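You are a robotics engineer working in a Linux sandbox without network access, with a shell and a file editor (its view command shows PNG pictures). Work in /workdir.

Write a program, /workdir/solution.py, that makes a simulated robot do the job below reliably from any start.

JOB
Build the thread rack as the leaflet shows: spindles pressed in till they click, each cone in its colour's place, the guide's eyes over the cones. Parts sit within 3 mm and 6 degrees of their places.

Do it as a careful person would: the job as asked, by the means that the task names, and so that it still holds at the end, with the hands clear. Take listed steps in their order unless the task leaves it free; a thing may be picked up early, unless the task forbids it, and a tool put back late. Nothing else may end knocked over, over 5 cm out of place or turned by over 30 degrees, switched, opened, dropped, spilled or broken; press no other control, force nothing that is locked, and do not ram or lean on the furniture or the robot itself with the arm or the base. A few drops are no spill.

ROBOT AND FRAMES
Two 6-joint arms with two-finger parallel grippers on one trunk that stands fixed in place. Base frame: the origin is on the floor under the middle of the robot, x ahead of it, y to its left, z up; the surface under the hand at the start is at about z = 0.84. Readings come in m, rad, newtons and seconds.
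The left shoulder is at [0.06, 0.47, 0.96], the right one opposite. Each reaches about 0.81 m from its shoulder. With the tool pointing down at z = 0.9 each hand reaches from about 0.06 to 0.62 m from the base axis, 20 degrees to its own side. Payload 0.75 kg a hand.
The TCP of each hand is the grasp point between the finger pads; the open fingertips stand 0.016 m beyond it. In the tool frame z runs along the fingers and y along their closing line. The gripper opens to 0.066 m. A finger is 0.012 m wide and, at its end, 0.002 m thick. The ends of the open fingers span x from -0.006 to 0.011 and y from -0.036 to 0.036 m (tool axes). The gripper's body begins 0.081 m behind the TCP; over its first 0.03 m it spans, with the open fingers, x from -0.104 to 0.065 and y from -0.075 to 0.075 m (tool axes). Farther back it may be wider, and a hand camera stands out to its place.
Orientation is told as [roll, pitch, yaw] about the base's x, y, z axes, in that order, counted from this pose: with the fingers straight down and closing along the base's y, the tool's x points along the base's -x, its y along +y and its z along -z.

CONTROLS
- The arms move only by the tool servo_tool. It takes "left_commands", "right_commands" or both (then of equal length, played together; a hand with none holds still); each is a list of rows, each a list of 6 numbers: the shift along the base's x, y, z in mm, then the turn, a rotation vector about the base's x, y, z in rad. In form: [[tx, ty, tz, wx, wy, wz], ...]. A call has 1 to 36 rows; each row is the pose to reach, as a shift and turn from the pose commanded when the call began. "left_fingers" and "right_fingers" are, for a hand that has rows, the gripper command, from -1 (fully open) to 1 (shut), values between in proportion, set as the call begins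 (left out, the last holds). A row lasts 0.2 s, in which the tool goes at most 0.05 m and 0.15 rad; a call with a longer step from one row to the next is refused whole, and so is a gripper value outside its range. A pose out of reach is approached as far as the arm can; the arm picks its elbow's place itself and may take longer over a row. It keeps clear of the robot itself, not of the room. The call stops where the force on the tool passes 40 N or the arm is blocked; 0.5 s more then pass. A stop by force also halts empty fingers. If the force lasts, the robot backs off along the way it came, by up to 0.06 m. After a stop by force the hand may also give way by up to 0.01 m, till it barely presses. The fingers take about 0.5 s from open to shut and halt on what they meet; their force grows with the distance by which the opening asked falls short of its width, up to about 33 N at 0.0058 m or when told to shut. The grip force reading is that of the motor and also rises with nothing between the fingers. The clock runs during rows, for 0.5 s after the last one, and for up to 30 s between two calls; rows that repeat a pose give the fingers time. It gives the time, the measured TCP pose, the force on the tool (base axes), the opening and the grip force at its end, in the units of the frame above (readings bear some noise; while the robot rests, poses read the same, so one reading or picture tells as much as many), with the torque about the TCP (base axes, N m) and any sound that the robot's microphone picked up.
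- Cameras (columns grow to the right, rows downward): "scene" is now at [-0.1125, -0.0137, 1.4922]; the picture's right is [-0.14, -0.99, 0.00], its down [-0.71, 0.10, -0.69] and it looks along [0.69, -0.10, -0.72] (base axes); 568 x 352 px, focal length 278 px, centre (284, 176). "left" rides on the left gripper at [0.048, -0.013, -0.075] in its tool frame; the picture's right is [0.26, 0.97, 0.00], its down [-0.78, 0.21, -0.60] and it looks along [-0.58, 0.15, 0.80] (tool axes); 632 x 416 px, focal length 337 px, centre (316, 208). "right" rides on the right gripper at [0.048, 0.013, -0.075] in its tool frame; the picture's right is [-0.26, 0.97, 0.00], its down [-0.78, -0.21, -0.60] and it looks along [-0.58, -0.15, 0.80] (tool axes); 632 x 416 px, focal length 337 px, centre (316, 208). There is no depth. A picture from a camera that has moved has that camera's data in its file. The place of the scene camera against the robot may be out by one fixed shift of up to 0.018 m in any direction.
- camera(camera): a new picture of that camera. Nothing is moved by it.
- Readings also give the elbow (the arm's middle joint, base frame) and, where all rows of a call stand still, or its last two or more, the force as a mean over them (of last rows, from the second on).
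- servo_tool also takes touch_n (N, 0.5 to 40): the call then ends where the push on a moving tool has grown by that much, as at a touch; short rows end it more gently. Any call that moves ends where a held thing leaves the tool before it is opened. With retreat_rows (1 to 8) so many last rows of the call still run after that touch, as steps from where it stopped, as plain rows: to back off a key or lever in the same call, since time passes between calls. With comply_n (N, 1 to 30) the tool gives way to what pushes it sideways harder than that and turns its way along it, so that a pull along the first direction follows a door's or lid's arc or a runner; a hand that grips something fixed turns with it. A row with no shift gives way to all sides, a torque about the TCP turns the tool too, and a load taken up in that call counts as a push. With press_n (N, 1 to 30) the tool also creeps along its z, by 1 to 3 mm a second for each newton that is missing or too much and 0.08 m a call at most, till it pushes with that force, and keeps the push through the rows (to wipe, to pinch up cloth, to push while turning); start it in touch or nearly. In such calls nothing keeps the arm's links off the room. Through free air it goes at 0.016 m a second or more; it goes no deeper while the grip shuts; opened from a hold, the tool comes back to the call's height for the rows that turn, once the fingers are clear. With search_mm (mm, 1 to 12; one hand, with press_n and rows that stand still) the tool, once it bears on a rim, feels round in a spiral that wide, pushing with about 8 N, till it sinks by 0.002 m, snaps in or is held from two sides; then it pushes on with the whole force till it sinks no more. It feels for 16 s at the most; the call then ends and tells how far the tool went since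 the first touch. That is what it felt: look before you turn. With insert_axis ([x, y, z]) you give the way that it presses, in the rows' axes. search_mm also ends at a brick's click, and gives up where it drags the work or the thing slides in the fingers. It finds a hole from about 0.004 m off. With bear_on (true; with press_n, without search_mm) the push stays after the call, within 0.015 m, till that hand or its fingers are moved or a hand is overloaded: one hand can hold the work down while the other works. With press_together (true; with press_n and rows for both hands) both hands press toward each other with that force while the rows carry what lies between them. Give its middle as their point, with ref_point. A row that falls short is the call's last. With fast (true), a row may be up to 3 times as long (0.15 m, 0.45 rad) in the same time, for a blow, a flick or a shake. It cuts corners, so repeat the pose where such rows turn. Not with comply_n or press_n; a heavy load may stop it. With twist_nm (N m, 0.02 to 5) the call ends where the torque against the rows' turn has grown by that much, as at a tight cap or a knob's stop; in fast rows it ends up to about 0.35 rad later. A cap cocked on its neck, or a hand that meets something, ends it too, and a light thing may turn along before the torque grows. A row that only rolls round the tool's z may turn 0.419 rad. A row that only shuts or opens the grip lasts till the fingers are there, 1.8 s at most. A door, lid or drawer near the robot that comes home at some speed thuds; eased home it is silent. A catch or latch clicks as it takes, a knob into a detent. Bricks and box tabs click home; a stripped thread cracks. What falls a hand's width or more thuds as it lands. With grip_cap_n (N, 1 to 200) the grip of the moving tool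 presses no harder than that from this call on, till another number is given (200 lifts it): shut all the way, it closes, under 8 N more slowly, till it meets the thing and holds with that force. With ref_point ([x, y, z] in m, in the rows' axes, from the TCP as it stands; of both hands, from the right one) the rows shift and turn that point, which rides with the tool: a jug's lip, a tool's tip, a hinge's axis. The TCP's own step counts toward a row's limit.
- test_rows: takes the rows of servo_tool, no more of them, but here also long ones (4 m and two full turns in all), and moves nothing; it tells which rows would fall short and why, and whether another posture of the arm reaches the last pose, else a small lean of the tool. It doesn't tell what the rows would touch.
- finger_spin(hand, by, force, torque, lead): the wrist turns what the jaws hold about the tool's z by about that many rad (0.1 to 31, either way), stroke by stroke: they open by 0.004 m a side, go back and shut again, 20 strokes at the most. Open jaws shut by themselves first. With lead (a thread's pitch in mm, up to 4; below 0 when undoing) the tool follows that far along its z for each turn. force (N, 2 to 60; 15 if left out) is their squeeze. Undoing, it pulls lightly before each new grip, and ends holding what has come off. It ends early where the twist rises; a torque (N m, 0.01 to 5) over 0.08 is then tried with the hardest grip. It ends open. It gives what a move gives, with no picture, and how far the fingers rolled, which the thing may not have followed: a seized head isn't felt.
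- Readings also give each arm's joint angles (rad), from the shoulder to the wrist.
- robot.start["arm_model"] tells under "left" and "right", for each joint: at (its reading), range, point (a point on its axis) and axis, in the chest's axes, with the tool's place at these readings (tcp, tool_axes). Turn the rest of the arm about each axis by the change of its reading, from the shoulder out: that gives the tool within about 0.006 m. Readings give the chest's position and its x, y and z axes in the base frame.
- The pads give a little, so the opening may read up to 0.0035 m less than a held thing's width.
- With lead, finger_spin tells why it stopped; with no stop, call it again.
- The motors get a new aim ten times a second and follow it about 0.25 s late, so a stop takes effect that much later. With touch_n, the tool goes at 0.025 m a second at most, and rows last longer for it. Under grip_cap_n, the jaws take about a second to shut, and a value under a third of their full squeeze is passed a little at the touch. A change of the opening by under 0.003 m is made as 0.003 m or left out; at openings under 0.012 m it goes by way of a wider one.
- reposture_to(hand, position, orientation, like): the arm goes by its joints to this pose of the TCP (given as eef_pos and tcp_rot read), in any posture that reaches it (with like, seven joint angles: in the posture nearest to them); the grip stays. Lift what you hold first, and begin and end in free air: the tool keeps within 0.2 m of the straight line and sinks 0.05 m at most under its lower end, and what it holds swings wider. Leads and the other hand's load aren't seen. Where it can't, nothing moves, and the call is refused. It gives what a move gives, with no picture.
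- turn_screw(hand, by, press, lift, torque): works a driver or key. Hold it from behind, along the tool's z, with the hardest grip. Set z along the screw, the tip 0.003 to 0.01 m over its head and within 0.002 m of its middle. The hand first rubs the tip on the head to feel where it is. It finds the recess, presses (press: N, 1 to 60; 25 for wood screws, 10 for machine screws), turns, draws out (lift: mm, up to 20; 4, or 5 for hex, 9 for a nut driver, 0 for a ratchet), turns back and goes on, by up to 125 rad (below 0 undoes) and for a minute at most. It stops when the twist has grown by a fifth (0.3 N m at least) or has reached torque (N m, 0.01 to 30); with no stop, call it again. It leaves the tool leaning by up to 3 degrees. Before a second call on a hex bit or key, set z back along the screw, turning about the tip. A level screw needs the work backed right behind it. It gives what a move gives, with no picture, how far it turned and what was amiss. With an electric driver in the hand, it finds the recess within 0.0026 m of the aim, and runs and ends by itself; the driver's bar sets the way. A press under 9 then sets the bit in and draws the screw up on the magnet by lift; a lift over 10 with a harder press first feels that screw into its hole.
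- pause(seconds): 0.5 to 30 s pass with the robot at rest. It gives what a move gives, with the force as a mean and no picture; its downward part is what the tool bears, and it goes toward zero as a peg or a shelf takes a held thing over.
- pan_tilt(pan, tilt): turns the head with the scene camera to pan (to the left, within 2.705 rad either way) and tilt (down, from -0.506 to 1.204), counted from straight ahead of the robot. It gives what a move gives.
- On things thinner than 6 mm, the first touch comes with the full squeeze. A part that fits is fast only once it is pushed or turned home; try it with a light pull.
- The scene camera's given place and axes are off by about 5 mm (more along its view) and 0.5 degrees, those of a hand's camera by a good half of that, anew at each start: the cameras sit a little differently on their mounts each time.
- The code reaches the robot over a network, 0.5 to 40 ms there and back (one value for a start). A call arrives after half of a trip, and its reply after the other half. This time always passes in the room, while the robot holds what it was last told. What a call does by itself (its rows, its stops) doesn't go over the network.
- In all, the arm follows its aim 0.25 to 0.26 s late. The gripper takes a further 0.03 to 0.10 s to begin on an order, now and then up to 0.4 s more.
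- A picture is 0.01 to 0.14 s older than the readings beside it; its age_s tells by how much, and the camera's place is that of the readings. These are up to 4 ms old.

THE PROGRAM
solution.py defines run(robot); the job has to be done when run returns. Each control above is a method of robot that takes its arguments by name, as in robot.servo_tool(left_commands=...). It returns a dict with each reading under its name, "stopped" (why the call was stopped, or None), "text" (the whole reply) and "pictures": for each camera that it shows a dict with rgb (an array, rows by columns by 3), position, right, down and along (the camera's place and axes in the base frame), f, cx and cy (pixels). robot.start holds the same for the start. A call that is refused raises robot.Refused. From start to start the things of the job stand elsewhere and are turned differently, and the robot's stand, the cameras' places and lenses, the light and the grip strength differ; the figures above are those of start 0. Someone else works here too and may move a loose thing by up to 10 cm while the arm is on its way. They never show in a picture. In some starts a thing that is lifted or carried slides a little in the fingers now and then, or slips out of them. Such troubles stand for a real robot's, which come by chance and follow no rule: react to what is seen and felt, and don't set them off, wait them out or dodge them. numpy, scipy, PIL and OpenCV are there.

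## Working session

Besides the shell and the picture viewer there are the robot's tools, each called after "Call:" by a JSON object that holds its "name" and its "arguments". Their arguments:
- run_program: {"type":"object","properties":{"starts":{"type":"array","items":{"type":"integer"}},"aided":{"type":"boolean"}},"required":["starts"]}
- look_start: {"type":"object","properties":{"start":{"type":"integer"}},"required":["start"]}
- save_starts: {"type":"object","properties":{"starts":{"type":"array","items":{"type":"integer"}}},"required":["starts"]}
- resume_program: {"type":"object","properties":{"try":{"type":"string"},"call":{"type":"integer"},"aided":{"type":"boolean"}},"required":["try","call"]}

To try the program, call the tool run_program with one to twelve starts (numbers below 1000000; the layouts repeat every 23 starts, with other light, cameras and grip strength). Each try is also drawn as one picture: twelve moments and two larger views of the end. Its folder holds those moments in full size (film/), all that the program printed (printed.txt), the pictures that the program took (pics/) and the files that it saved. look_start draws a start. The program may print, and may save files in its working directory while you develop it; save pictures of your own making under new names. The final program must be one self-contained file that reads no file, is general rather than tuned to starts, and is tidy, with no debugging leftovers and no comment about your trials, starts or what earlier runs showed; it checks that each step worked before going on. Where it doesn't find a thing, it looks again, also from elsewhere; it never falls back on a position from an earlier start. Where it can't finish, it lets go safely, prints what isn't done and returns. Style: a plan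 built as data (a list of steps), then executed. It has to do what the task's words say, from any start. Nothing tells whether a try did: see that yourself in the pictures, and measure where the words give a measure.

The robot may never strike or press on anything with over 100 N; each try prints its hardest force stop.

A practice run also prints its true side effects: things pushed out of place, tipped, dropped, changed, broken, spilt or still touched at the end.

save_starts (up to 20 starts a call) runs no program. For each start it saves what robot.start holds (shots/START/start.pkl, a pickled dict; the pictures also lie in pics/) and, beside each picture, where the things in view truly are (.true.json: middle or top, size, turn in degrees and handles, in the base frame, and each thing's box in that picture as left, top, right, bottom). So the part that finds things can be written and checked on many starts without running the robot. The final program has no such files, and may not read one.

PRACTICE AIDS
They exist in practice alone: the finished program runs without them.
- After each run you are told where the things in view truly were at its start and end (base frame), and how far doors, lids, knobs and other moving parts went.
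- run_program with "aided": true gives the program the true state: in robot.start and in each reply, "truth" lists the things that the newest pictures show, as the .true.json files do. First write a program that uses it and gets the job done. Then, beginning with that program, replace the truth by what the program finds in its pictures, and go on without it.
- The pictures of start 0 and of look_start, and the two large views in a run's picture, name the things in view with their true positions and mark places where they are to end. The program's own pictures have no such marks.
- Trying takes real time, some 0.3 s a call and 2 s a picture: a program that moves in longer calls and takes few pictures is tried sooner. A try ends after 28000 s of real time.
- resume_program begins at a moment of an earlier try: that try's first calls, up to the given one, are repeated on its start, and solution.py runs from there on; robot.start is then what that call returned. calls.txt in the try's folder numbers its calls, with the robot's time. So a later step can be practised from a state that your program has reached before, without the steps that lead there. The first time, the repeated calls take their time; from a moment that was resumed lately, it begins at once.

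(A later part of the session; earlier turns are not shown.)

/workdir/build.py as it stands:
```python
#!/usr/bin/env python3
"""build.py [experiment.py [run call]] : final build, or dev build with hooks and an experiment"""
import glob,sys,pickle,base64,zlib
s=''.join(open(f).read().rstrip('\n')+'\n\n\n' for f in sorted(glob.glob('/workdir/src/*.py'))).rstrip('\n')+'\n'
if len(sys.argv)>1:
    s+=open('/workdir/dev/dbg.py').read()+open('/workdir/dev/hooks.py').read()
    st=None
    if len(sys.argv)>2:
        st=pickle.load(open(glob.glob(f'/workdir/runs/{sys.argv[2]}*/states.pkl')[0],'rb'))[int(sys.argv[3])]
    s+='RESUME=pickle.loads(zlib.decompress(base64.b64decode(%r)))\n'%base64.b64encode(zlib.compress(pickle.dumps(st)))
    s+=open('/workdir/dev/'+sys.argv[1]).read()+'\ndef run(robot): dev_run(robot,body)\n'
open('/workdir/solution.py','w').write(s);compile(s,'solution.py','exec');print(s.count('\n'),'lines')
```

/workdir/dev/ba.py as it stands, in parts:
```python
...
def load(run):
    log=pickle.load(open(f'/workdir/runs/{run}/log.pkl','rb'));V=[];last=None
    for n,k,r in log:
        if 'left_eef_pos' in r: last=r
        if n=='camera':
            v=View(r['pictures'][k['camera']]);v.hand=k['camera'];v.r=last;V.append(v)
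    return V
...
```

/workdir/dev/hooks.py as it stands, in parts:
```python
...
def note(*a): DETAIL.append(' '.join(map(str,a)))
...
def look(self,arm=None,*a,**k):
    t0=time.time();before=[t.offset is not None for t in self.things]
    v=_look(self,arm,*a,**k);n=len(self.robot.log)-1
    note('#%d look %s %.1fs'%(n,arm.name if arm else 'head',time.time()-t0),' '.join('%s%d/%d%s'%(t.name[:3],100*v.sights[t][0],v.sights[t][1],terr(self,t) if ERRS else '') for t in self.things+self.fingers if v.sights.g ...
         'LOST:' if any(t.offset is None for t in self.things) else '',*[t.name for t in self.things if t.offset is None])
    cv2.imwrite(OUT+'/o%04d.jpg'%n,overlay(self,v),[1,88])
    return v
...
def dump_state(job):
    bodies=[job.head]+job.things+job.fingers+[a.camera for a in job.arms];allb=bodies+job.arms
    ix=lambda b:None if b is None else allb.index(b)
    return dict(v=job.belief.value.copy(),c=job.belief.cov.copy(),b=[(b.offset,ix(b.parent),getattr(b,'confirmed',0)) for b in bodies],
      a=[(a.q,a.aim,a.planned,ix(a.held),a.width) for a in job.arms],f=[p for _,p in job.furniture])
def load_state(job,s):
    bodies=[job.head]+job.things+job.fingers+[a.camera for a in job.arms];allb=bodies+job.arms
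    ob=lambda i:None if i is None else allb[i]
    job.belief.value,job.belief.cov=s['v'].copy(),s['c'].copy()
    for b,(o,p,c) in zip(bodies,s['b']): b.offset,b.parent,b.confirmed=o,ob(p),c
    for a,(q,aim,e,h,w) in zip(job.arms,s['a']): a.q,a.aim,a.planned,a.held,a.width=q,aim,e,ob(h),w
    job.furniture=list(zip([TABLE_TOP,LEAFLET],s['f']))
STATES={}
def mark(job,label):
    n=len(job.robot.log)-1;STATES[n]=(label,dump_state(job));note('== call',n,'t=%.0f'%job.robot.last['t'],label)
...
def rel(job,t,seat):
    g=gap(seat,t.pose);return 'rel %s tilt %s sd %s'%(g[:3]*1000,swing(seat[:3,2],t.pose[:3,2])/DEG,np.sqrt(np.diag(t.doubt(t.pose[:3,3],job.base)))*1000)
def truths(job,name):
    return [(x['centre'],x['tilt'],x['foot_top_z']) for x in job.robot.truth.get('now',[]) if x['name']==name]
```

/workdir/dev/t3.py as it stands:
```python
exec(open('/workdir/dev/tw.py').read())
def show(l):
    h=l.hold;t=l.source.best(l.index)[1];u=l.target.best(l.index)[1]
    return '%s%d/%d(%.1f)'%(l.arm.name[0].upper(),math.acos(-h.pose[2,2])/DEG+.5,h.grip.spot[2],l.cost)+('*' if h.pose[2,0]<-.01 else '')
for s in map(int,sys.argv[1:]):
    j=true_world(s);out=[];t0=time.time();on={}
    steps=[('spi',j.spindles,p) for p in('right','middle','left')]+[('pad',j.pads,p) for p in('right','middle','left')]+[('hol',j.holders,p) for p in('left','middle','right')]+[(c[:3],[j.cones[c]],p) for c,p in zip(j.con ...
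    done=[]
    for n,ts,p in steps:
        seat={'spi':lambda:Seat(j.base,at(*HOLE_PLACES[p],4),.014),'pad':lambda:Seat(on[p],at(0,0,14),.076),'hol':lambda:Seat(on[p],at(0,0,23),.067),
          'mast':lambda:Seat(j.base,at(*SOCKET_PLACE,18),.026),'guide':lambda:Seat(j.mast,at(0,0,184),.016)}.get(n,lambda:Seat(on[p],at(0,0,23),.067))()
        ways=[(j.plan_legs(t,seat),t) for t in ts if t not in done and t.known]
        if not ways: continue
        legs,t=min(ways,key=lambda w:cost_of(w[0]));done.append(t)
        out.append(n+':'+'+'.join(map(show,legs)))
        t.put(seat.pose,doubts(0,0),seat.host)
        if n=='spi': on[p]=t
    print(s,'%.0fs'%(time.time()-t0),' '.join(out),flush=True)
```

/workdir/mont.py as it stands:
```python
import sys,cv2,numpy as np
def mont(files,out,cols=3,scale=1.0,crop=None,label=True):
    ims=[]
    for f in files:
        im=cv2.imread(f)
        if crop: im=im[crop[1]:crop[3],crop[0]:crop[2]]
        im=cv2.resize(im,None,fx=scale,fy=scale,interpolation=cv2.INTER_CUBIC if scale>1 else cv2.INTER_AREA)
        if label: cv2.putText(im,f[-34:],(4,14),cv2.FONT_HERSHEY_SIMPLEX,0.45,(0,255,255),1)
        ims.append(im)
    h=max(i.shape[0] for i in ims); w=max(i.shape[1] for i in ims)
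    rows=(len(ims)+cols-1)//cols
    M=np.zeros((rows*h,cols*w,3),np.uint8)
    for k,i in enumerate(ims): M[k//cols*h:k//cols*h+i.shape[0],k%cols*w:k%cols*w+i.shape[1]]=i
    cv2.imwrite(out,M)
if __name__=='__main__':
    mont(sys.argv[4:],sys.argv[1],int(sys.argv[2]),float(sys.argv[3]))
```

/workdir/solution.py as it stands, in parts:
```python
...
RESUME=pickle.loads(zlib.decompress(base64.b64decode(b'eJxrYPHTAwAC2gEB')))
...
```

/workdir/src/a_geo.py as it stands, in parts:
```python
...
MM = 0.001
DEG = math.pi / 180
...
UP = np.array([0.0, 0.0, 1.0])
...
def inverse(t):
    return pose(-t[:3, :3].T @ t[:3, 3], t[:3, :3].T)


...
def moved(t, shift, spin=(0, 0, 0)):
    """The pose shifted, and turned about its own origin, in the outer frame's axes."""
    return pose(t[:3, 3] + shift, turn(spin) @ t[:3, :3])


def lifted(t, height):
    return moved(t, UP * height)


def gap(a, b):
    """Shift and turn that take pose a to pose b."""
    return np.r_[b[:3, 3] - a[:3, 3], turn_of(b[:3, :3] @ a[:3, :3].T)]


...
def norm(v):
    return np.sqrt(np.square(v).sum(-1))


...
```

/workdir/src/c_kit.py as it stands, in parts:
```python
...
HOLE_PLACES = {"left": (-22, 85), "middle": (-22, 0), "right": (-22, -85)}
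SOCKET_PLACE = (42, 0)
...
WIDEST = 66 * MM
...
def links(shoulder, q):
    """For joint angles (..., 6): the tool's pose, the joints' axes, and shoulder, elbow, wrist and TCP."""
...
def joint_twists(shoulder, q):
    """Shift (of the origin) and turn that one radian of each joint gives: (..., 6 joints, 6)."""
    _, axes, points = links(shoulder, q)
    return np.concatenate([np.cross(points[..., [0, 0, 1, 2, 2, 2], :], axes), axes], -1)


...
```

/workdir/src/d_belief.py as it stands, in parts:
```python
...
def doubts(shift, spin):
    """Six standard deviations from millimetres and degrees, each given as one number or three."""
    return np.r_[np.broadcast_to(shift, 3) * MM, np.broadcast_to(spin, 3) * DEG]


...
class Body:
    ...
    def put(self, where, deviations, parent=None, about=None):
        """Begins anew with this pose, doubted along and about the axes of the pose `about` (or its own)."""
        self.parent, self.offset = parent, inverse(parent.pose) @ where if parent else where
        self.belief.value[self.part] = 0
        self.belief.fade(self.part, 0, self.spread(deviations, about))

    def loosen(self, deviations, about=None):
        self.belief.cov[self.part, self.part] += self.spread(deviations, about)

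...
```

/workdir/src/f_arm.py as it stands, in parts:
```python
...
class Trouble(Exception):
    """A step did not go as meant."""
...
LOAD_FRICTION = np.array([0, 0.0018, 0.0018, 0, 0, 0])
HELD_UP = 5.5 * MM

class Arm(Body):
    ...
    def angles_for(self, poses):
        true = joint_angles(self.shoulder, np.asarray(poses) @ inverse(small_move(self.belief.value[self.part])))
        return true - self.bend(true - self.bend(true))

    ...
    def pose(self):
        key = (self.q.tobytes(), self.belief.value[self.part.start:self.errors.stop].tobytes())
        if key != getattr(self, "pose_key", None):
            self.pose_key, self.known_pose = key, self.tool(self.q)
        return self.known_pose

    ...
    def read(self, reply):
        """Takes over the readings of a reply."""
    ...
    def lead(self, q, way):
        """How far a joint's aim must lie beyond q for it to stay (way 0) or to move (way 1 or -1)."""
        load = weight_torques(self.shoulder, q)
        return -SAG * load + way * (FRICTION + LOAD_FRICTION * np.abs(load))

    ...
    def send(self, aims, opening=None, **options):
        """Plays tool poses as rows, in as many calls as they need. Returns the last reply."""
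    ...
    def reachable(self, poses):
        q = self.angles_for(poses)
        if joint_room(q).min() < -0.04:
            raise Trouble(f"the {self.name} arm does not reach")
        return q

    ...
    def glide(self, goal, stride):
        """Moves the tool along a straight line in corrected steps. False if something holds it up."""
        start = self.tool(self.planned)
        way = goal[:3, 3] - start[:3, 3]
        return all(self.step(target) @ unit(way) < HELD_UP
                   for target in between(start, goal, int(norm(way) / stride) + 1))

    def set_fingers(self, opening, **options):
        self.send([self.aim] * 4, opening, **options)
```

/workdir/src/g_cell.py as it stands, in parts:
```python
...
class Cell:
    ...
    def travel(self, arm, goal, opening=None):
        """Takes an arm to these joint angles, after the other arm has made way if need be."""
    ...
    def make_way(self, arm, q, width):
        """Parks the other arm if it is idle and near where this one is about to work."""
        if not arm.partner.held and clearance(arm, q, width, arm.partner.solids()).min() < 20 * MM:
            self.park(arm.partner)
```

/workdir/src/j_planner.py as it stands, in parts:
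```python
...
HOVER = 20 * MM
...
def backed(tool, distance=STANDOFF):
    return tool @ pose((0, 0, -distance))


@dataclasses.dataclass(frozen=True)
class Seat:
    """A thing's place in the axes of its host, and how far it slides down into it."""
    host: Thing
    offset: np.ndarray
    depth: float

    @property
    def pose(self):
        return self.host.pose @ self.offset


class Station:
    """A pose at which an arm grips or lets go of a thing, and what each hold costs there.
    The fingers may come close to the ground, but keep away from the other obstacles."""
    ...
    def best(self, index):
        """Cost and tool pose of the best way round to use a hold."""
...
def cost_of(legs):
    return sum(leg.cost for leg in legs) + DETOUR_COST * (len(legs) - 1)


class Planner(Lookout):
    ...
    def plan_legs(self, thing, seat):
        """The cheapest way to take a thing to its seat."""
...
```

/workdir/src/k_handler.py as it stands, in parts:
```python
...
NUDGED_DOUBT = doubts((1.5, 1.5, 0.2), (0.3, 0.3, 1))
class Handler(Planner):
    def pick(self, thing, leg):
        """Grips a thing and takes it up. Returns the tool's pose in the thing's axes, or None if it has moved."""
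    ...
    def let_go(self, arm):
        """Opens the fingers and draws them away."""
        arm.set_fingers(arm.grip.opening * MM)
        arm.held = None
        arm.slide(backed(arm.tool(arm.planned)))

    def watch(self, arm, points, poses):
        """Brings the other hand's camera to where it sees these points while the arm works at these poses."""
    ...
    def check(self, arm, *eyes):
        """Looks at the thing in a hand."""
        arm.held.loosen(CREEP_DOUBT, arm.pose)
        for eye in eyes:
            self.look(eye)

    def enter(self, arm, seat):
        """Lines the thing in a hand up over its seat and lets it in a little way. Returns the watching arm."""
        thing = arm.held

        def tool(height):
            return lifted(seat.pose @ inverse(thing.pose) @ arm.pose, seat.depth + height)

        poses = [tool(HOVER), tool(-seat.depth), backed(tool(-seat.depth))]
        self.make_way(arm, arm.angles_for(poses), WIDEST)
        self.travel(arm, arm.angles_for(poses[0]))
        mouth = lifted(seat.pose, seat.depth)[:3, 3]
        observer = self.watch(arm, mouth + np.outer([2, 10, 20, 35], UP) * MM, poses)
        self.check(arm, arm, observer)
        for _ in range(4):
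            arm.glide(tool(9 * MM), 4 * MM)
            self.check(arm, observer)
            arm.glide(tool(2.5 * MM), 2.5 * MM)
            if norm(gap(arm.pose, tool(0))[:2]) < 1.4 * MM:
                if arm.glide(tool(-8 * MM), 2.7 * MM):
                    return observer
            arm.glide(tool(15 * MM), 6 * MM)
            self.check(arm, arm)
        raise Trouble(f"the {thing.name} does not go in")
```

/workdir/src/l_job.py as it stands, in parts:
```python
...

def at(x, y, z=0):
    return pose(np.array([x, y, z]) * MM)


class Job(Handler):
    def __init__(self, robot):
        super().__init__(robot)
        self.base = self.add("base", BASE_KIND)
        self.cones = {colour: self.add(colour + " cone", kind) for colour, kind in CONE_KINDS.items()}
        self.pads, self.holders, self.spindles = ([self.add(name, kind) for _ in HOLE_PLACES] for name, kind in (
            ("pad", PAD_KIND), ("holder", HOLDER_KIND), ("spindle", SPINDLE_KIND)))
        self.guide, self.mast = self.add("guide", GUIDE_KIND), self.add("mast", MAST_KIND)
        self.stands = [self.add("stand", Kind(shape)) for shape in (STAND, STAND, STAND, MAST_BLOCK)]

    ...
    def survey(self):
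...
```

```bash
cd /workdir; tail -n +7 runs/018_start0/detail.txt; ls runs/018_start0; python3 mont.py v/m.jpg 3 0.5 $(ls runs/018_start0/o*.jpg | tail -n 6)
```

```text
== call 21 t=44 surveyed
#28 look right 0.6s boa90/36 pad86/114[4 0 1] pad87/62[4 0 0] spi71/102[4 0 0] gui88/89[5 0 0] fin76/77 fin97/77 
#30 look right 0.6s boa95/38 pad70/42[4 0 1] pad79/29[4 0 0] spi74/100[4 0 0] gui79/65[4 0 0] fin77/77 fin98/77 
      step r z 932.0 miss [ 0.9 -2.7 -1.4] F [ -3.1 -11.5   0. ] w 32.0
      step r z 928.0 miss [-2.4 -1.1 -3. ] F [-3.  -8.3  0.4] w 32.0
      step r z 924.1 miss [ 0.1 -1.8 -1.5] F [-2.  -7.7  0.3] w 32.0
      step r z 933.8 miss [-0.   0.3 -6.3] F [ 2.9  8.5 -2.4] w 8.6
      step r z 943.6 miss [0.8 2.  1.7] F [ 0.   4.1 -5.8] w 8.6
== call 37 t=77 picked
#41 look right 0.6s boa99/15 bas99/51[4 0 0] blu95/13[4 0 0] hol95/144[4 0 0] spi56/77[3 0 0] fin50/74 fin97/68 
#42 look left 1.2s boa79/51 bas96/174[4 1 0] red85/217[4 0 0] blu81/178[4 0 0] hol89/106[4 0 0] hol89/60[4 1 0] spi84/69[4 1 1] gui79/252[4 0 0] fin96/76 fin96/74 fin68/15 fin49/15 
      step r z 958.8 miss [ 1.2 -0.1 -0.8] F [-3.3 -3.9  0.3] w 8.6
      step r z 955.1 miss [-0.5 -1.3  1. ] F [-5.3 -5.7 -0.9] w 8.6
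      step r z 951.5 miss [ 0.3 -1.9 -0.8] F [-4.4 -4.6  0.1] w 8.6
#46 look left 1.0s boa84/51 bas97/181[4 1 0] red85/214[4 0 0] blu82/179[4 0 0] hol91/105[4 1 0] hol90/61[4 1 0] spi88/70[4 0 0] gui79/256[4 0 0] fin97/76 fin95/74 fin87/15 fin92/14 
      step r z 949.1 miss [0.6 0.  3.4] F [1.4 1.6 1.1] w 8.6
      step r z 947.1 miss [0.2 1.2 3.2] F [1.7 1.  1.1] w 8.6
      step r z 945.1 miss [-0.2  1.1  1.6] F [-2.  -2.4  1.1] w 8.6
      step r z 942.4 miss [-0.1  0.6  0.3] F [-4.5 -5.3  0.8] w 8.6
      step r z 939.8 miss [-0.3  0.3 -1.4] F [-4.3 -5.2  1.8] w 8.6
      step r z 937.2 miss [-0.4 -0.4  0.3] F [-1.2 -1.7  1.4] w 8.6
      step r z 934.6 miss [-0.2 -0.3 -1.1] F [0.9 1.6 1.8] w 8.6
== call 53 t=99 entered
#54 look left 1.0s boa87/50 bas94/153[4 1 0] red86/214[4 0 0] blu80/176[4 0 0] hol91/110[4 1 0] hol89/34[4 1 0] spi89/53[5 1 1] gui74/251[4 0 0] fin97/76 fin85/74 fin56/13 
calls.txt
detail.txt
film
film.png
log.pkl
o0011.jpg
o0013.jpg
o0015.jpg
o0017.jpg
o0019.jpg
o0021.jpg
o0028.jpg
o0030.jpg
o0041.jpg
o0042.jpg
o0046.jpg
o0054.jpg
pics
printed.txt
solution.py
states.pkl
```

View /workdir/v/m.jpg

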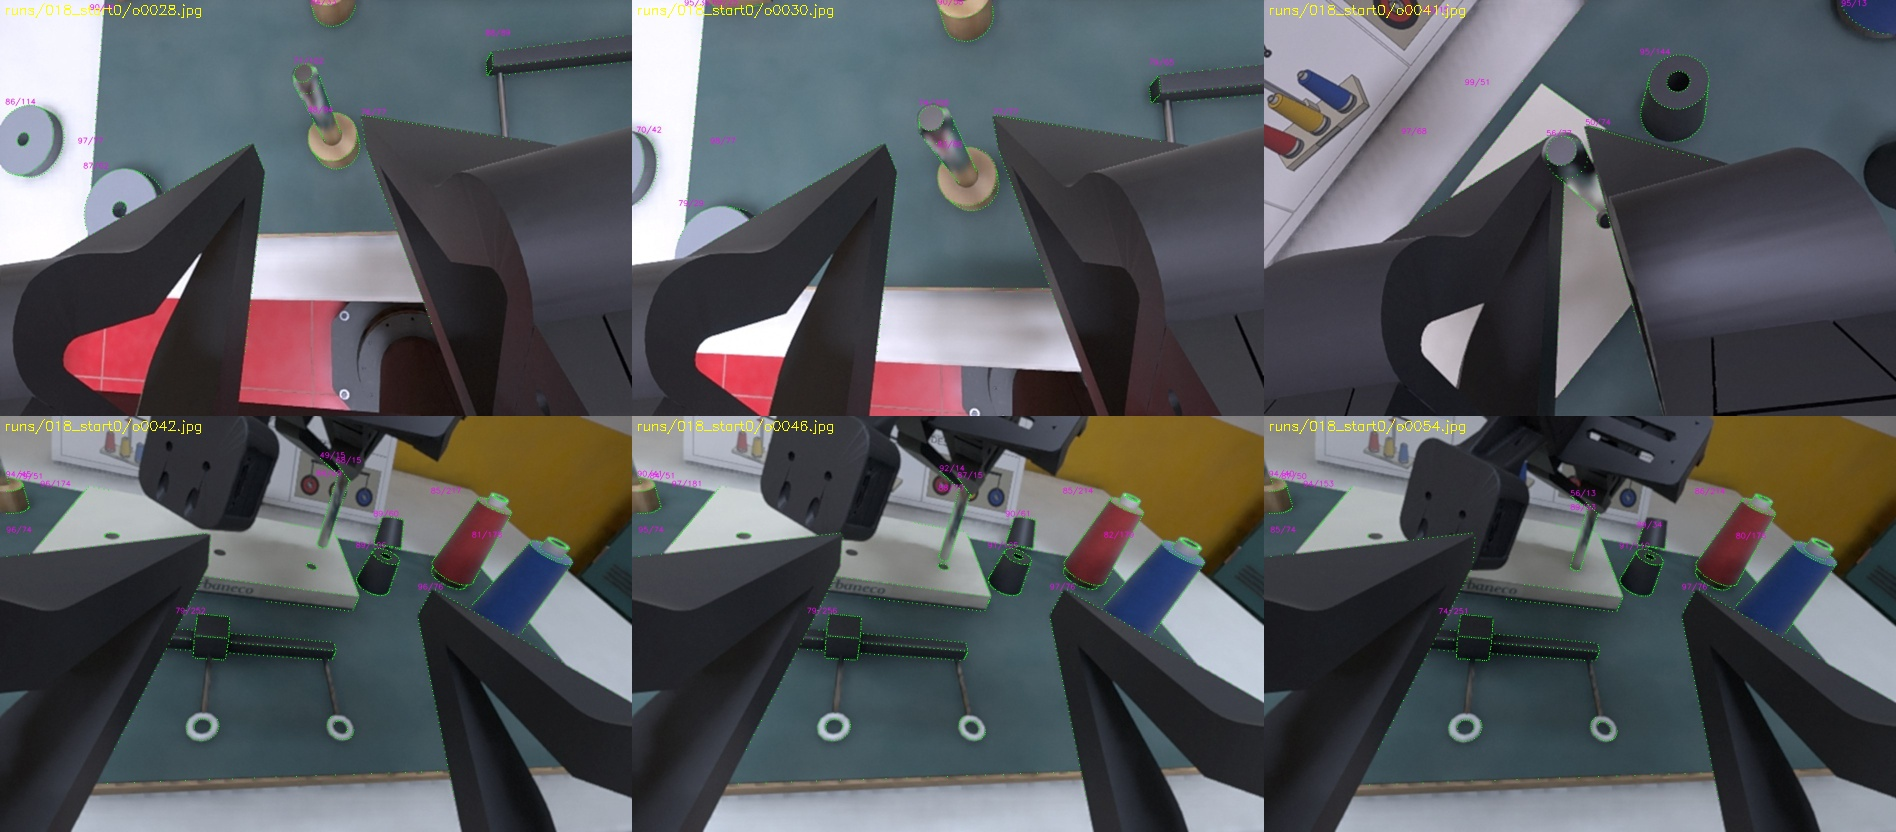

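```bash
cd /workdir; cat > dev/x4.py <<'E'
def body(robot):
    j=Job(robot);load_state(j,RESUME[1]);a=j.arms[1];t=a.held;a.grip=t.kind.grips[0]
    seat=j.base.pose@at(*HOLE_PLACES['right'],4);T0=a.pose
    C=np.array([.0036,.0036,.0033,.018,.014,.014]);foot=t.pose[:3,3]
    for F in (4,8,12,16,20,24,28,32,36,40,46,52):
        q=a.angles_for(moved(T0,[0,0,a.pose[2,3]-T0[2,3]]))
        tau=joint_twists(a.shoulder,q)@np.r_[0,0,-F,np.cross(foot,[0,0,-F])]
        aim=q+a.lead(q,0)+C*tau
        try: r=a.send([links(a.shoulder,aim)[0]]*2)
        except Trouble as e: print(e);break
        print(F,gap(T0,a.pose)*1000,'F',a.force,'tq',np.array(r['right_wrist_torque']),'w %.1f'%(a.width*1000),r['text'].split('\n')[-1][:80] if 'lick' in r['text'] else '')
        if 'lick' in r['text']: print(r['text'][:600]);break
    mark(j,'pressed')
    j.check(a,a.partner);print(rel(j,t,seat),truths(j,'spindle')[0],truths(j,'thread rack base'))
E
./build.py x4.py 018 53
```

```text
1697 lines
```

Call:
{"name": "resume_program", "arguments": {"try": "018_start0", "call": 53, "aided": true}}

```text
start 0: the program ran to its end; ended at 110 s after 13 calls; force stops 1, the hardest at 40 N; side effects: ts base is still touched; ts pin1 is still touched; picture: runs/019_start0/film.png
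truly, at the start (base frame, m): cone pad middle [0.33, 0.235, 0.855], turned 109.0 degrees; cone holder middle [0.515, -0.251, 0.869], turned -86.0 degrees; cone pad middle [0.39, 0.335, 0.844], turned -67.0 degrees; cone holder middle [0.397, -0.29, 0.869], turned -49.0 degrees; cone pad middle [0.606, 0.165, 0.855], turned 38.0 degrees; cone holder middle [0.622, -0.303, 0.865], turned 106.0 degrees; cone of thread middle [0.555, -0.37, 0.904], turned -90.0 degrees; cone of thread middle [0.321, -0.546, 0.863], turned -173.0 degrees; cone of thread middle [0.46, -0.37, 0.904], turned -90.0 degrees; square mast middle [0.51, 0.235, 0.951], turned -90.0 degrees; thread guide middle [0.374, -0.09, 0.862], turned -90.0 degrees; spindle middle [0.365, 0.09, 0.896], turned -90.0 degrees; spindle middle [0.46, 0.09, 0.896], turned -90.0 degrees; spindle middle [0.555, 0.09, 0.896], turned -90.0 degrees; thread kit board middle [0.46, -0.09, 0.86], turned -90.0 degrees; thread rack base middle [0.525, -0.09, 0.873], turned -90.0 degrees
truly, at the end (base frame, m): cone pad middle [0.33, 0.235, 0.855], turned 109.0 degrees; cone holder middle [0.515, -0.251, 0.869], turned -86.0 degrees; cone pad middle [0.39, 0.335, 0.844], turned -67.0 degrees; cone holder middle [0.397, -0.29, 0.869], turned -49.0 degrees; cone pad middle [0.606, 0.165, 0.855], turned 38.0 degrees; cone holder middle [0.622, -0.303, 0.865], turned 106.0 degrees; cone of thread middle [0.555, -0.37, 0.904], turned -90.0 degrees; cone of thread middle [0.321, -0.546, 0.863], turned -173.0 degrees; cone of thread middle [0.46, -0.37, 0.904], turned -90.0 degrees; square mast middle [0.51, 0.235, 0.951], turned -90.0 degrees; thread guide middle [0.374, -0.09, 0.862], turned -90.0 degrees; spindle middle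 [0.503, -0.175, 0.899], turned -143.0 degrees; spindle middle [0.46, 0.09, 0.896], turned -90.0 degrees; spindle middle [0.555, 0.09, 0.896], turned -90.0 degrees; thread rack base middle [0.525, -0.09, 0.873], turned -90.0 degrees; thread kit board middle [0.46, -0.09, 0.86], turned -90.0 degrees
4 [ 0.   0.3 -0.2  1.3  1.6 -2. ] F [ 0.1 -0.6 -0.4] tq [ 0.1 -0.2  0. ] w 8.6 
8 [-1.   1.1 -2.   8.7  8.5 -2.6] F [2.3 0.1 2. ] tq [-0.1 -0.1  0. ] w 8.6 
12 [-2.2  0.8 -5.9 11.2 11.7 -0.8] F [2.3 3.3 5.8] tq [-0.1  0.1 -0. ] w 8.6 
16 [-1.5  0.6 -6.8 13.9  7.  -3. ] F [-0.1 -1.7 10.1] tq [-0.1 -0.   0. ] w 8.6 
20 [-1.4  0.6 -6.8 13.9  7.  -3. ] F [ 1.  -1.  15.3] tq [-0.1 -0.1 -0. ] w 8.6 
24 [-1.3  0.5 -6.8 16.2  5.2 -7.3] F [ 1.   0.2 20.2] tq [-0.1  0.1 -0.1] w 8.6 
28 [-1.2  0.5 -6.8 16.2  5.2 -7.3] F [-0.3 -2.4 20.5] tq [-0.1 -0.2  0.1] w 8.6 
32 [-1.2  0.7 -9.2 22.5 11.7 -9.6] F [ 1.1  0.1 21.5] tq [-0.1 -0.2 -0. ] w 8.6 
36 [ -2.    1.1 -18.2  17.9  24.5 -10.7] F [ 1.3 -2.1 22.3] tq [-0.1 -0.3  0. ] w 8.6 
40 [ -2.8   1.8 -29.2  21.4  34.7  -9.4] F [ 6.3  2.7 24.7] tq [ 0.  -0.3  0. ] w 8.6 
46 [ -4.5   3.  -47.8  31.5  44.9 -11.7] F [ 7.   3.3 24.1] tq [ 0.  -0.4 -0.1] w 8.8 
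the right arm was stopped: stopped in row 2 (right hand): the force on the tool passed its limit at 40 N (the readings are from after the stop); the commanded pose is now the measured one
rel [ -6.9   5.8 -46.4] tilt [ 2.   1.9 -0. ] sd [1.7 1.  1.1] ([0.503, -0.175, 0.899], 0, [0.854, 0.944]) [([0.525, -0.09, 0.873], 0, [0.851, 0.895])]
calls 14 pics 1 t 110.0 real 30
```

```bash
cd /workdir; cat runs/019_start0/detail.txt; python3 - <<'E'
import pickle
L=pickle.load(open('/workdir/runs/019_start0/log.pkl','rb'))
for i in (4,8): print(L[i][2]['text'][:1500]); print(L[i][2].keys())
E
```

```text
   #4 servo_tool {} heard: snap
   #12 servo_tool {} heard: pop | stops so far: 1, the hardest at 40 N | stopped in row 2 (right hand): the force on the tool passed its limit at 40 N (the readings are from after the stop); the commanded pose is now the measured one
== call 12 t=110 pressed
#13 look left 0.7s boa88/41 bas93/81[4 1 0] red85/211[4 0 0] blu81/182[4 0 0] hol99/22[4 1 0] gui78/151[4 0 0] fin97/76 fin85/74 
t: 102.3
left_eef_pos: [0.3001, -0.1181, 0.9814]
left_tcp_rot: [-0.298, 1.506, 2.663]
left_force: [-0.7, 6.7, 0.8]
left_wrist_torque: [-0.01, 0.09, -0.01]
left_gripper_width: 0.066
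left_finger_force: 0.0
left_joint angles: [1.491, 0.906, 0.0, 1.019, -1.604, 1.307, -1.239]
left_elbow: [0.082, 0.1981, 1.0979]
right_eef_pos: [0.5008, -0.1732, 0.931]
right_tcp_rot: [0.04, 0.761, 2.461]
right_force: [-0.1, -1.7, 10.1]
right_wrist_torque: [-0.06, -0.01, 0.03]
right_gripper_width: 0.0086
right_finger_force: 33.0
right_joint angles: [0.855, 0.653, 0.0, 1.211, -0.78, 1.375, -1.391]
right_elbow: [0.211, -0.2971, 1.1619]
right joints allow a turn about the tool's z of: [4.363, -1.571]
chest position: [-0.0001, 0.0001, 0.9601]
chest axes: [[1.0, 0.0, 0.0001], [0.0, 1.0, -0.0001], [-0.0001, 0.0001, 1.0]]
head pan, tilt: [-0.099, 0.899]
heard: snap
dict_keys(['stopped', 'text', 't', 'left_eef_pos', 'left_tcp_rot', 'left_force', 'left_wrist_torque', 'left_gripper_width', 'left_finger_force', 'left_joint angles', 'left_elbow', 'right_eef_pos', 'right_tcp_rot', 'right_force', 'right_wrist_torque', 'right_gripper_width', 'right_finger_force', 'right_joint angles', 'right_elbow', "right joints allow a turn about the tool's z of", 'chest position', 'chest axes', 'head pan, tilt', 'heard', 'truth', 'pictures'])
t: 105.9
left_eef_pos: [0.3003, -0.1182, 0.9813]
left_tcp_rot: [-0.297, 1.507, 2.665]
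left_force: [-0.3, 4.7, 1.3]
left_wrist_torque: [0.0, 0.05, -0.01]
left_gripper_width: 0.066
left_finger_force: 0.0
left_joint angles: [1.491, 0.908, 0.0, 1.019, -1.604, 1.307, -1.239]
left_elbow: [0.082, 0.1981, 1.0979]
right_eef_pos: [0.5011, -0.1732, 0.9286]
right_tcp_rot: [0.035, 0.752, 2.451]
right_force: [1.1, 0.1, 21.5]
right_wrist_torque: [-0.14, -0.19, -0.02]
right_gripper_width: 0.0086
right_finger_force: 33.0
right_joint angles: [0.852, 0.654, 0.0, 1.211, -0.771, 1.372, -1.388]
right_elbow: [0.211, -0.2971, 1.1619]
right joints allow a turn about the tool's z of: [4.363, -1.571]
chest position: [-0.0002, 0.0001, 0.9601]
chest axes: [[1.0, 0.0, 0.0003], [0.0, 1.0, -0.0001], [-0.0003, 0.0001, 1.0]]
head pan, tilt: [-0.099, 0.899]
dict_keys(['stopped', 'text', 't', 'left_eef_pos', 'left_tcp_rot', 'left_force', 'left_wrist_torque', 'left_gripper_width', 'left_finger_force', 'left_joint angles', 'left_elbow', 'right_eef_pos', 'right_tcp_rot', 'right_force', 'right_wrist_torque', 'right_gripper_width', 'right_finger_force', 'right_joint angles', 'right_elbow', "right joints allow a turn about the tool's z of", 'chest position', 'chest axes', 'head pan, tilt', 'truth', 'pictures'])
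```

View /workdir/runs/019_start0/film.png

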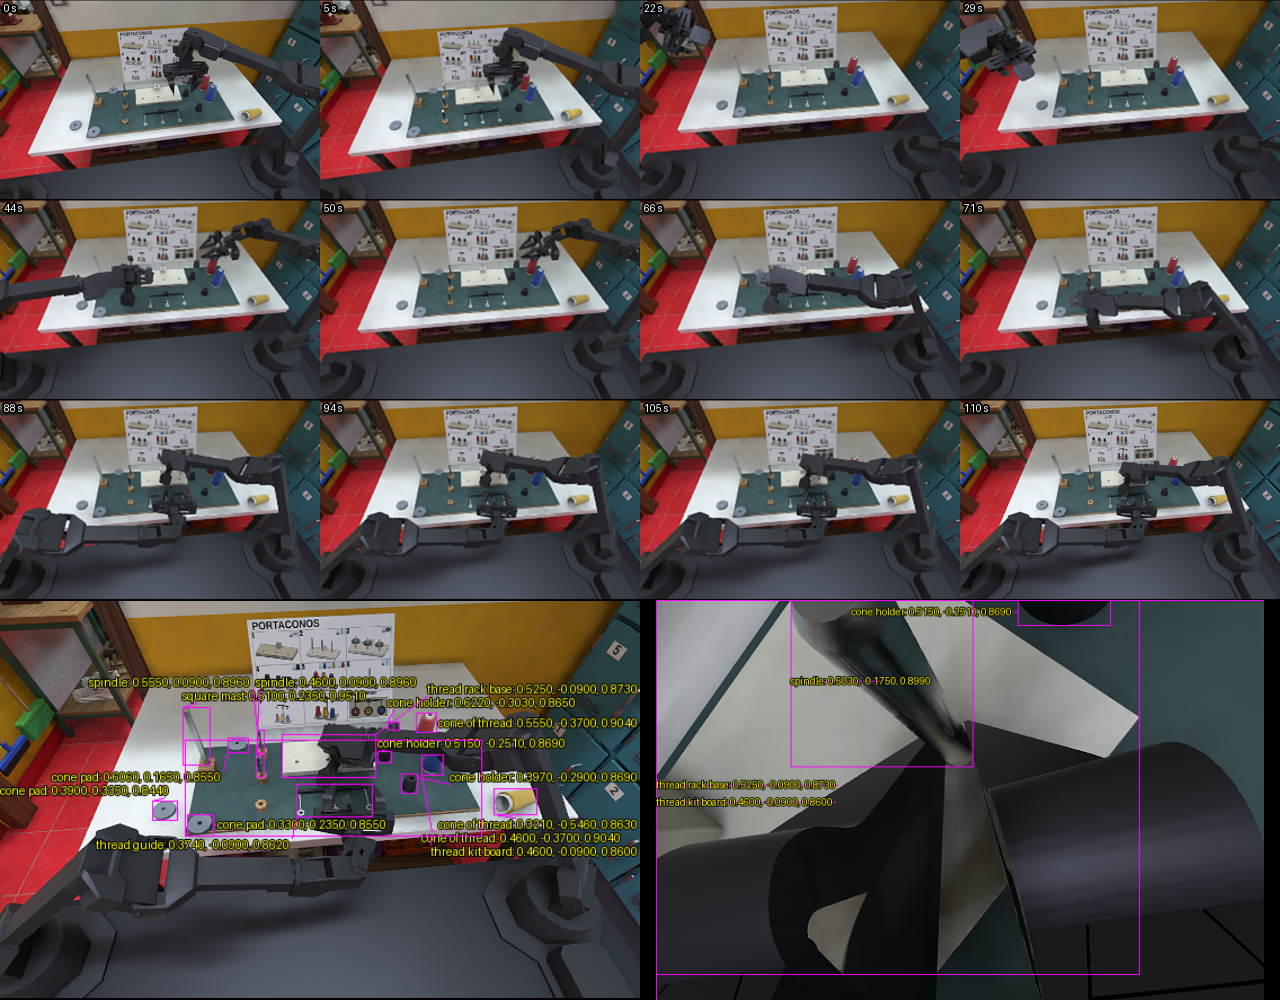

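```bash
cd /workdir; python3 - <<'E'
p='/workdir/src/f_arm.py';s=open(p).read()
s=s.replace("""HELD_UP =""","""SOFTNESS = np.array([0.0036, 0.0036, 0.0033, 0.018, 0.014, 0.014])
HELD_UP =""")
s=s.replace('''    def set_fingers(self''','''    def push(self, tool, point, force):
        """Bears straight down through a point, with the tool kept over this pose. Returns the sounds heard."""
        q = self.reachable(lifted(tool, self.pose[Z, 3] - tool[Z, 3]))
        torques = joint_twists(self.shoulder, q) @ np.r_[-force * UP, np.cross(point, -force * UP)]
        reply = self.send([links(self.shoulder, q + self.lead(q, 0) + SOFTNESS * torques)[0]] * 2)
        self.planned, self.trim = self.q, np.zeros(3)
        return str(reply.get("heard"))

    def set_fingers(self''')
open(p,'w').write(s)

p='/workdir/src/j_planner.py';s=open(p).read()
s=s.replace('''    """A thing's place in the axes of its host, and how far it slides down into it."""
    host: Thing
    offset: np.ndarray
    depth: float
''','''    """A thing's place in the axes of its host, how far it slides down to it, and how well it must be aimed."""
    host: Thing
    offset: np.ndarray
    depth: float
    play: float = 1.4 * MM
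''')
open(p,'w').write(s)

p='/workdir/src/k_handler.py';s=open(p).read()
i=s.index("    def enter(self")
s=s[:i]+'''    def carrying(self, arm, where):
        """The tool's pose that brings the thing in the hand to this pose."""
        return where @ inverse(arm.held.pose) @ arm.pose

    def set_down(self, arm, where):
        thing = arm.held
        poses = [self.carrying(arm, lifted(where, HOVER)), self.carrying(arm, where)]
        self.make_way(arm, arm.angles_for(poses), WIDEST)
        self.travel(arm, arm.angles_for(poses[0]))
        self.check(arm, arm)
        arm.glide(self.carrying(arm, where), 5 * MM)
        where = pose([*thing.pose[:2, 3], where[Z, 3]], where[:3, :3])
        self.let_go(arm)
        thing.put(where, doubts((3, 3, 0.3), (0.3, 0.3, 3)))
        self.look(arm)

    def fetch(self, things, seat):
        """Gets one of these things into a hand that can mount it. Returns the arm, and the seat turned to suit it."""
        for _ in range(6):
            legs, thing = min(((self.plan_legs(thing, seat), thing) for thing in things if thing.known),
                              key=lambda way: cost_of(way[0]), default=(None, None))
            if legs is None or cost_of(legs) == np.inf:
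                raise Trouble(f"no {things[0].name} is in sight and in reach")
            leg = legs[0]
            target = inverse(seat.host.pose) @ leg.target.best(leg.index)[1]
            hold = self.pick(thing, leg)
            if hold is None:
                continue
            if len(legs) == 1:
                return leg.arm, dataclasses.replace(seat, offset=target @ inverse(hold))
            things, where = [thing], leg.target.best(leg.index)[1] @ inverse(hold)
            if leg.hold.grip.gives:
                self.travel(leg.arm, leg.arm.angles_for(self.carrying(leg.arm, where)))
                self.check(leg.arm, leg.arm)
            else:
                self.set_down(leg.arm, where)
        raise Trouble(f"the {things[0].name} could not be fetched")

    def enter(self, arm, seat):
        """Lines the thing in a hand up over its seat and lets it in a little way. Returns the watching arm."""
        def tool(height):
            return self.carrying(arm, lifted(seat.pose, seat.depth + height))

        poses = [tool(HOVER), tool(-seat.depth), backed(tool(-seat.depth))]
        self.make_way(arm, arm.angles_for(poses), WIDEST)
        self.travel(arm, arm.angles_for(poses[0]))
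        mouth = lifted(seat.pose, seat.depth)[:3, 3]
        observer = self.watch(arm, mouth + np.outer([2, 10, 20, 35], UP) * MM, poses)
        self.check(arm, arm, observer)
        for _ in range(4):
            arm.glide(tool(9 * MM), 4 * MM)
            self.check(arm, observer)
            arm.glide(tool(2.5 * MM), 2.5 * MM)
            if norm(gap(arm.pose, tool(0))[:2]) < seat.play and arm.glide(tool(-8 * MM), 2.7 * MM):
                return observer
            arm.glide(tool(15 * MM), 6 * MM)
            self.check(arm, arm)
        raise Trouble(f"the {arm.held.name} does not go in")

    def press(self, arm, seat, forces):
        """Pushes the thing in a hand down, harder and harder, till it snaps in or slides in the fingers."""
        tool = self.carrying(arm, seat.pose)
        for force in forces:
            snapped = "snap" in arm.push(tool, seat.pose[:3, 3], force)
            if snapped or arm.pose[Z, 3] < tool[Z, 3] - 4 * MM:
                break
        arm.push(tool, seat.pose[:3, 3], 4)
        return snapped

    def mount(self, things, seat, forces):
        """Fetches one of these things and puts it in its seat. Returns the thing."""
        arm, seat = self.fetch(things, seat)
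        thing, observer = arm.held, self.enter(arm, seat)
        self.check(arm, observer)
        arm.glide(self.carrying(arm, lifted(seat.pose, 1 * MM)), 7 * MM)
        snapped = bool(forces) and self.press(arm, seat, forces)
        self.let_go(arm)
        thing.put(seat.pose, doubts((0.7, 0.7, 4), (1, 1, 1)), seat.host)
        self.base.loosen(NUDGED_DOUBT / 2)
        self.look(observer)
        self.look(arm)
        print(thing.name, snapped, gap(seat.pose, thing.pose) * 1000)
        return thing
'''
open(p,'w').write(s)

p='/workdir/src/l_job.py';s=open(p).read()
s=s.replace('''def at(x, y''','''@dataclasses.dataclass(frozen=True)
class Step:
    part: str
    place: str


PLAN = ([Step("spindle", place) for place in ("right", "middle", "left")]
        + [Step("pad", place) for place in ("right", "middle", "left")]
        + [Step("holder", place) for place in ("left", "middle", "right")]
        + [Step("red cone", "left"), Step("yellow cone", "middle"), Step("blue cone", "right"),
           Step("mast", "socket"), Step("guide", "socket")])


def at(x, y''')
s=s.replace('''        self.stands = [''','''        self.mounted = {}
        self.stands = [''')
s+='''
    def seat(self, step):
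        if step.part == "spindle":
            return Seat(self.base, at(*HOLE_PLACES[step.place], 3), 15 * MM), range(8, 37, 3)
        if step.part == "mast":
            return Seat(self.base, at(*SOCKET_PLACE, 18), 26 * MM), (6, 10)
        if step.part == "guide":
            return Seat(self.mast, at(0, 0, 184), 16 * MM), (6, 10)
        spindle = self.mounted[Step("spindle", step.place)]
        height = 15 if step.part == "pad" else 24
        return Seat(spindle, at(0, 0, height), (90 - height) * MM, (4 if "cone" in step.part else 1.4) * MM), ()

    def carry_out(self, step):
        self.look()
        things = [thing for thing in self.things if thing.name == step.part and thing not in self.mounted.values()]
        self.mounted[step] = self.mount(things, *self.seat(step))
'''
open(p,'w').write(s)

p='/workdir/dev/hooks.py';s=open(p).read()
s=s.replace("ix(a.held),a.width) for a in job.arms],","ix(a.held),a.width) for a in job.arms],g=[a.held.kind.grips.index(a.grip) if a.held else None for a in job.arms],m=[(k.part,k.place,ix(t)) for k,t in job.mounted.items()],")
s=s.replace("    job.furniture=list(zip(","    job.mounted={Step(a,b):ob(i) for a,b,i in s.get('m',[])}\n    for a,g in zip(job.arms,s.get('g',[])): a.grip=None if g is None else a.held.kind.grips[g]\n    job.furniture=list(zip(")
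s+='''
def show(l):
    h=l.hold
    return '%s%d/%d(%.1f)'%(l.arm.name[0].upper(),math.acos(-h.pose[2,2])/DEG+.5,h.grip.spot[2],l.cost)+('*' if h.pose[2,0]<-.01 else '')
def spy(cls,name,text=lambda self,r,*a:'',marked=False):
    f=getattr(cls,name)
    def g(self,*a,**k):
        t0=time.time();r=f(self,*a,**k);note('  >',name,'#%d'%(len(self.robot.log)-1),'%.1fs'%(time.time()-t0),text(self,r,*a))
        if marked: mark(self,name)
        return r
    setattr(cls,name,g)
spy(Planner,'plan_legs',lambda s,r,t,*a:t.name+' '+'+'.join(map(show,r)))
spy(Handler,'pick',lambda s,r,t,l:'%s w %.1f F %.0f'%(r is not None,l.arm.width*1000,l.arm.squeeze))
spy(Handler,'watch',lambda s,r,*a:str(r and r.name))
spy(Handler,'enter',lambda s,r,a,seat:rel(s,a.held,seat.pose))
spy(Handler,'set_down')
spy(Arm,'push',lambda s,r,t,p,F:'%s %s F %s %s'%(F,gap(t,s.pose)[:3]*1000,s.force,r))
'''
open(p,'w').write(s)
E
cat > dev/x5.py <<'E'
def body(robot):
    j=Job(robot)
    if RESUME: load_state(j,RESUME[1])
    else: j.survey();mark(j,'surveyed')
    for step in PLAN:
        if step not in j.mounted: j.carry_out(step);mark(j,str(step))
E
./build.py x5.py
```

```text
1808 lines
```

Call:
{"name": "run_program", "arguments": {"starts": [0], "aided": true}}

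```text
start 0: the program ran to its end; ended at 1092 s after 787 calls; force stops 0; side effects: none; picture: runs/020_start0/film.png
truly, at the start (base frame, m): cone pad middle [0.33, 0.235, 0.855], turned 109.0 degrees; cone holder middle [0.515, -0.251, 0.869], turned -86.0 degrees; cone pad middle [0.39, 0.335, 0.844], turned -67.0 degrees; cone holder middle [0.397, -0.29, 0.869], turned -49.0 degrees; cone pad middle [0.606, 0.165, 0.855], turned 38.0 degrees; cone holder middle [0.622, -0.303, 0.865], turned 106.0 degrees; cone of thread middle [0.555, -0.37, 0.904], turned -90.0 degrees; cone of thread middle [0.321, -0.546, 0.863], turned -173.0 degrees; cone of thread middle [0.46, -0.37, 0.904], turned -90.0 degrees; square mast middle [0.51, 0.235, 0.951], turned -90.0 degrees; thread guide middle [0.374, -0.09, 0.862], turned -90.0 degrees; spindle middle [0.365, 0.09, 0.896], turned -90.0 degrees; spindle middle [0.46, 0.09, 0.896], turned -90.0 degrees; spindle middle [0.555, 0.09, 0.896], turned -90.0 degrees; thread kit board middle [0.46, -0.09, 0.86], turned -90.0 degrees; thread rack base middle [0.525, -0.09, 0.873], turned -90.0 degrees
truly, at the end (base frame, m): cone pad middle [0.503, -0.175, 0.873], turned -24.0 degrees; cone pad middle [0.503, -0.09, 0.873], turned -99.0 degrees; cone pad middle [0.503, -0.005, 0.873], turned -60.0 degrees; cone of thread middle [0.502, -0.005, 0.931], turned -179.0 degrees; cone of thread middle [0.501, -0.09, 0.931], turned 60.0 degrees; cone of thread middle [0.503, -0.174, 0.931], turned -94.0 degrees; square mast middle [0.567, -0.09, 0.969], turned 0.0 degrees; thread guide middle [0.567, -0.122, 1.06], turned 0.0 degrees; thread rack base middle [0.525, -0.09, 0.873], turned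 -90.0 degrees; thread kit board middle [0.46, -0.09, 0.86], turned -90.0 degrees; leaflet middle [0.779, -0.107, 0.973], turned -90.0 degrees
spindle True [ 0.1 -0.  -1.3  4.5  6.2 -0. ]
spindle True [-0.   0.2  0.4  1.7 -1.1  0. ]
spindle True [ 0.   0.1  0.6 -4.1 -3.6 -0. ]
pad False [-0.1  0.1  0.9  4.2 -1.3  0. ]
pad False [-0.2  0.1 -0.5  5.8 -1.1  0. ]
pad False [ 0.4 -0.4 -0.6 -2.8 -2.6 -0. ]
holder False [ 0.2  0.4 -0.4 -4.9  2.  -0. ]
holder False [-0.3 -0.2 -0.4 -2.8 -0.  -0. ]
holder False [-0.2 -0.6  0.9  2.3  0.   0. ]
red cone False [-0.5 -0.5 -0.2 -1.4  0.3  0. ]
yellow cone False [-1.6  0.  -0.5 -1.1 -3.6 -0. ]
blue cone False [-0.   0.6  0.7 -2.5  0.2 -0. ]
mast False [-0.1 -0.2  0.8  2.4 -0.7  2.5]
guide False [-0.4 -0.5 -1.8  1.4  0.3 -0.1]
calls 788 pics 156 t 1091.9 real 1408
```

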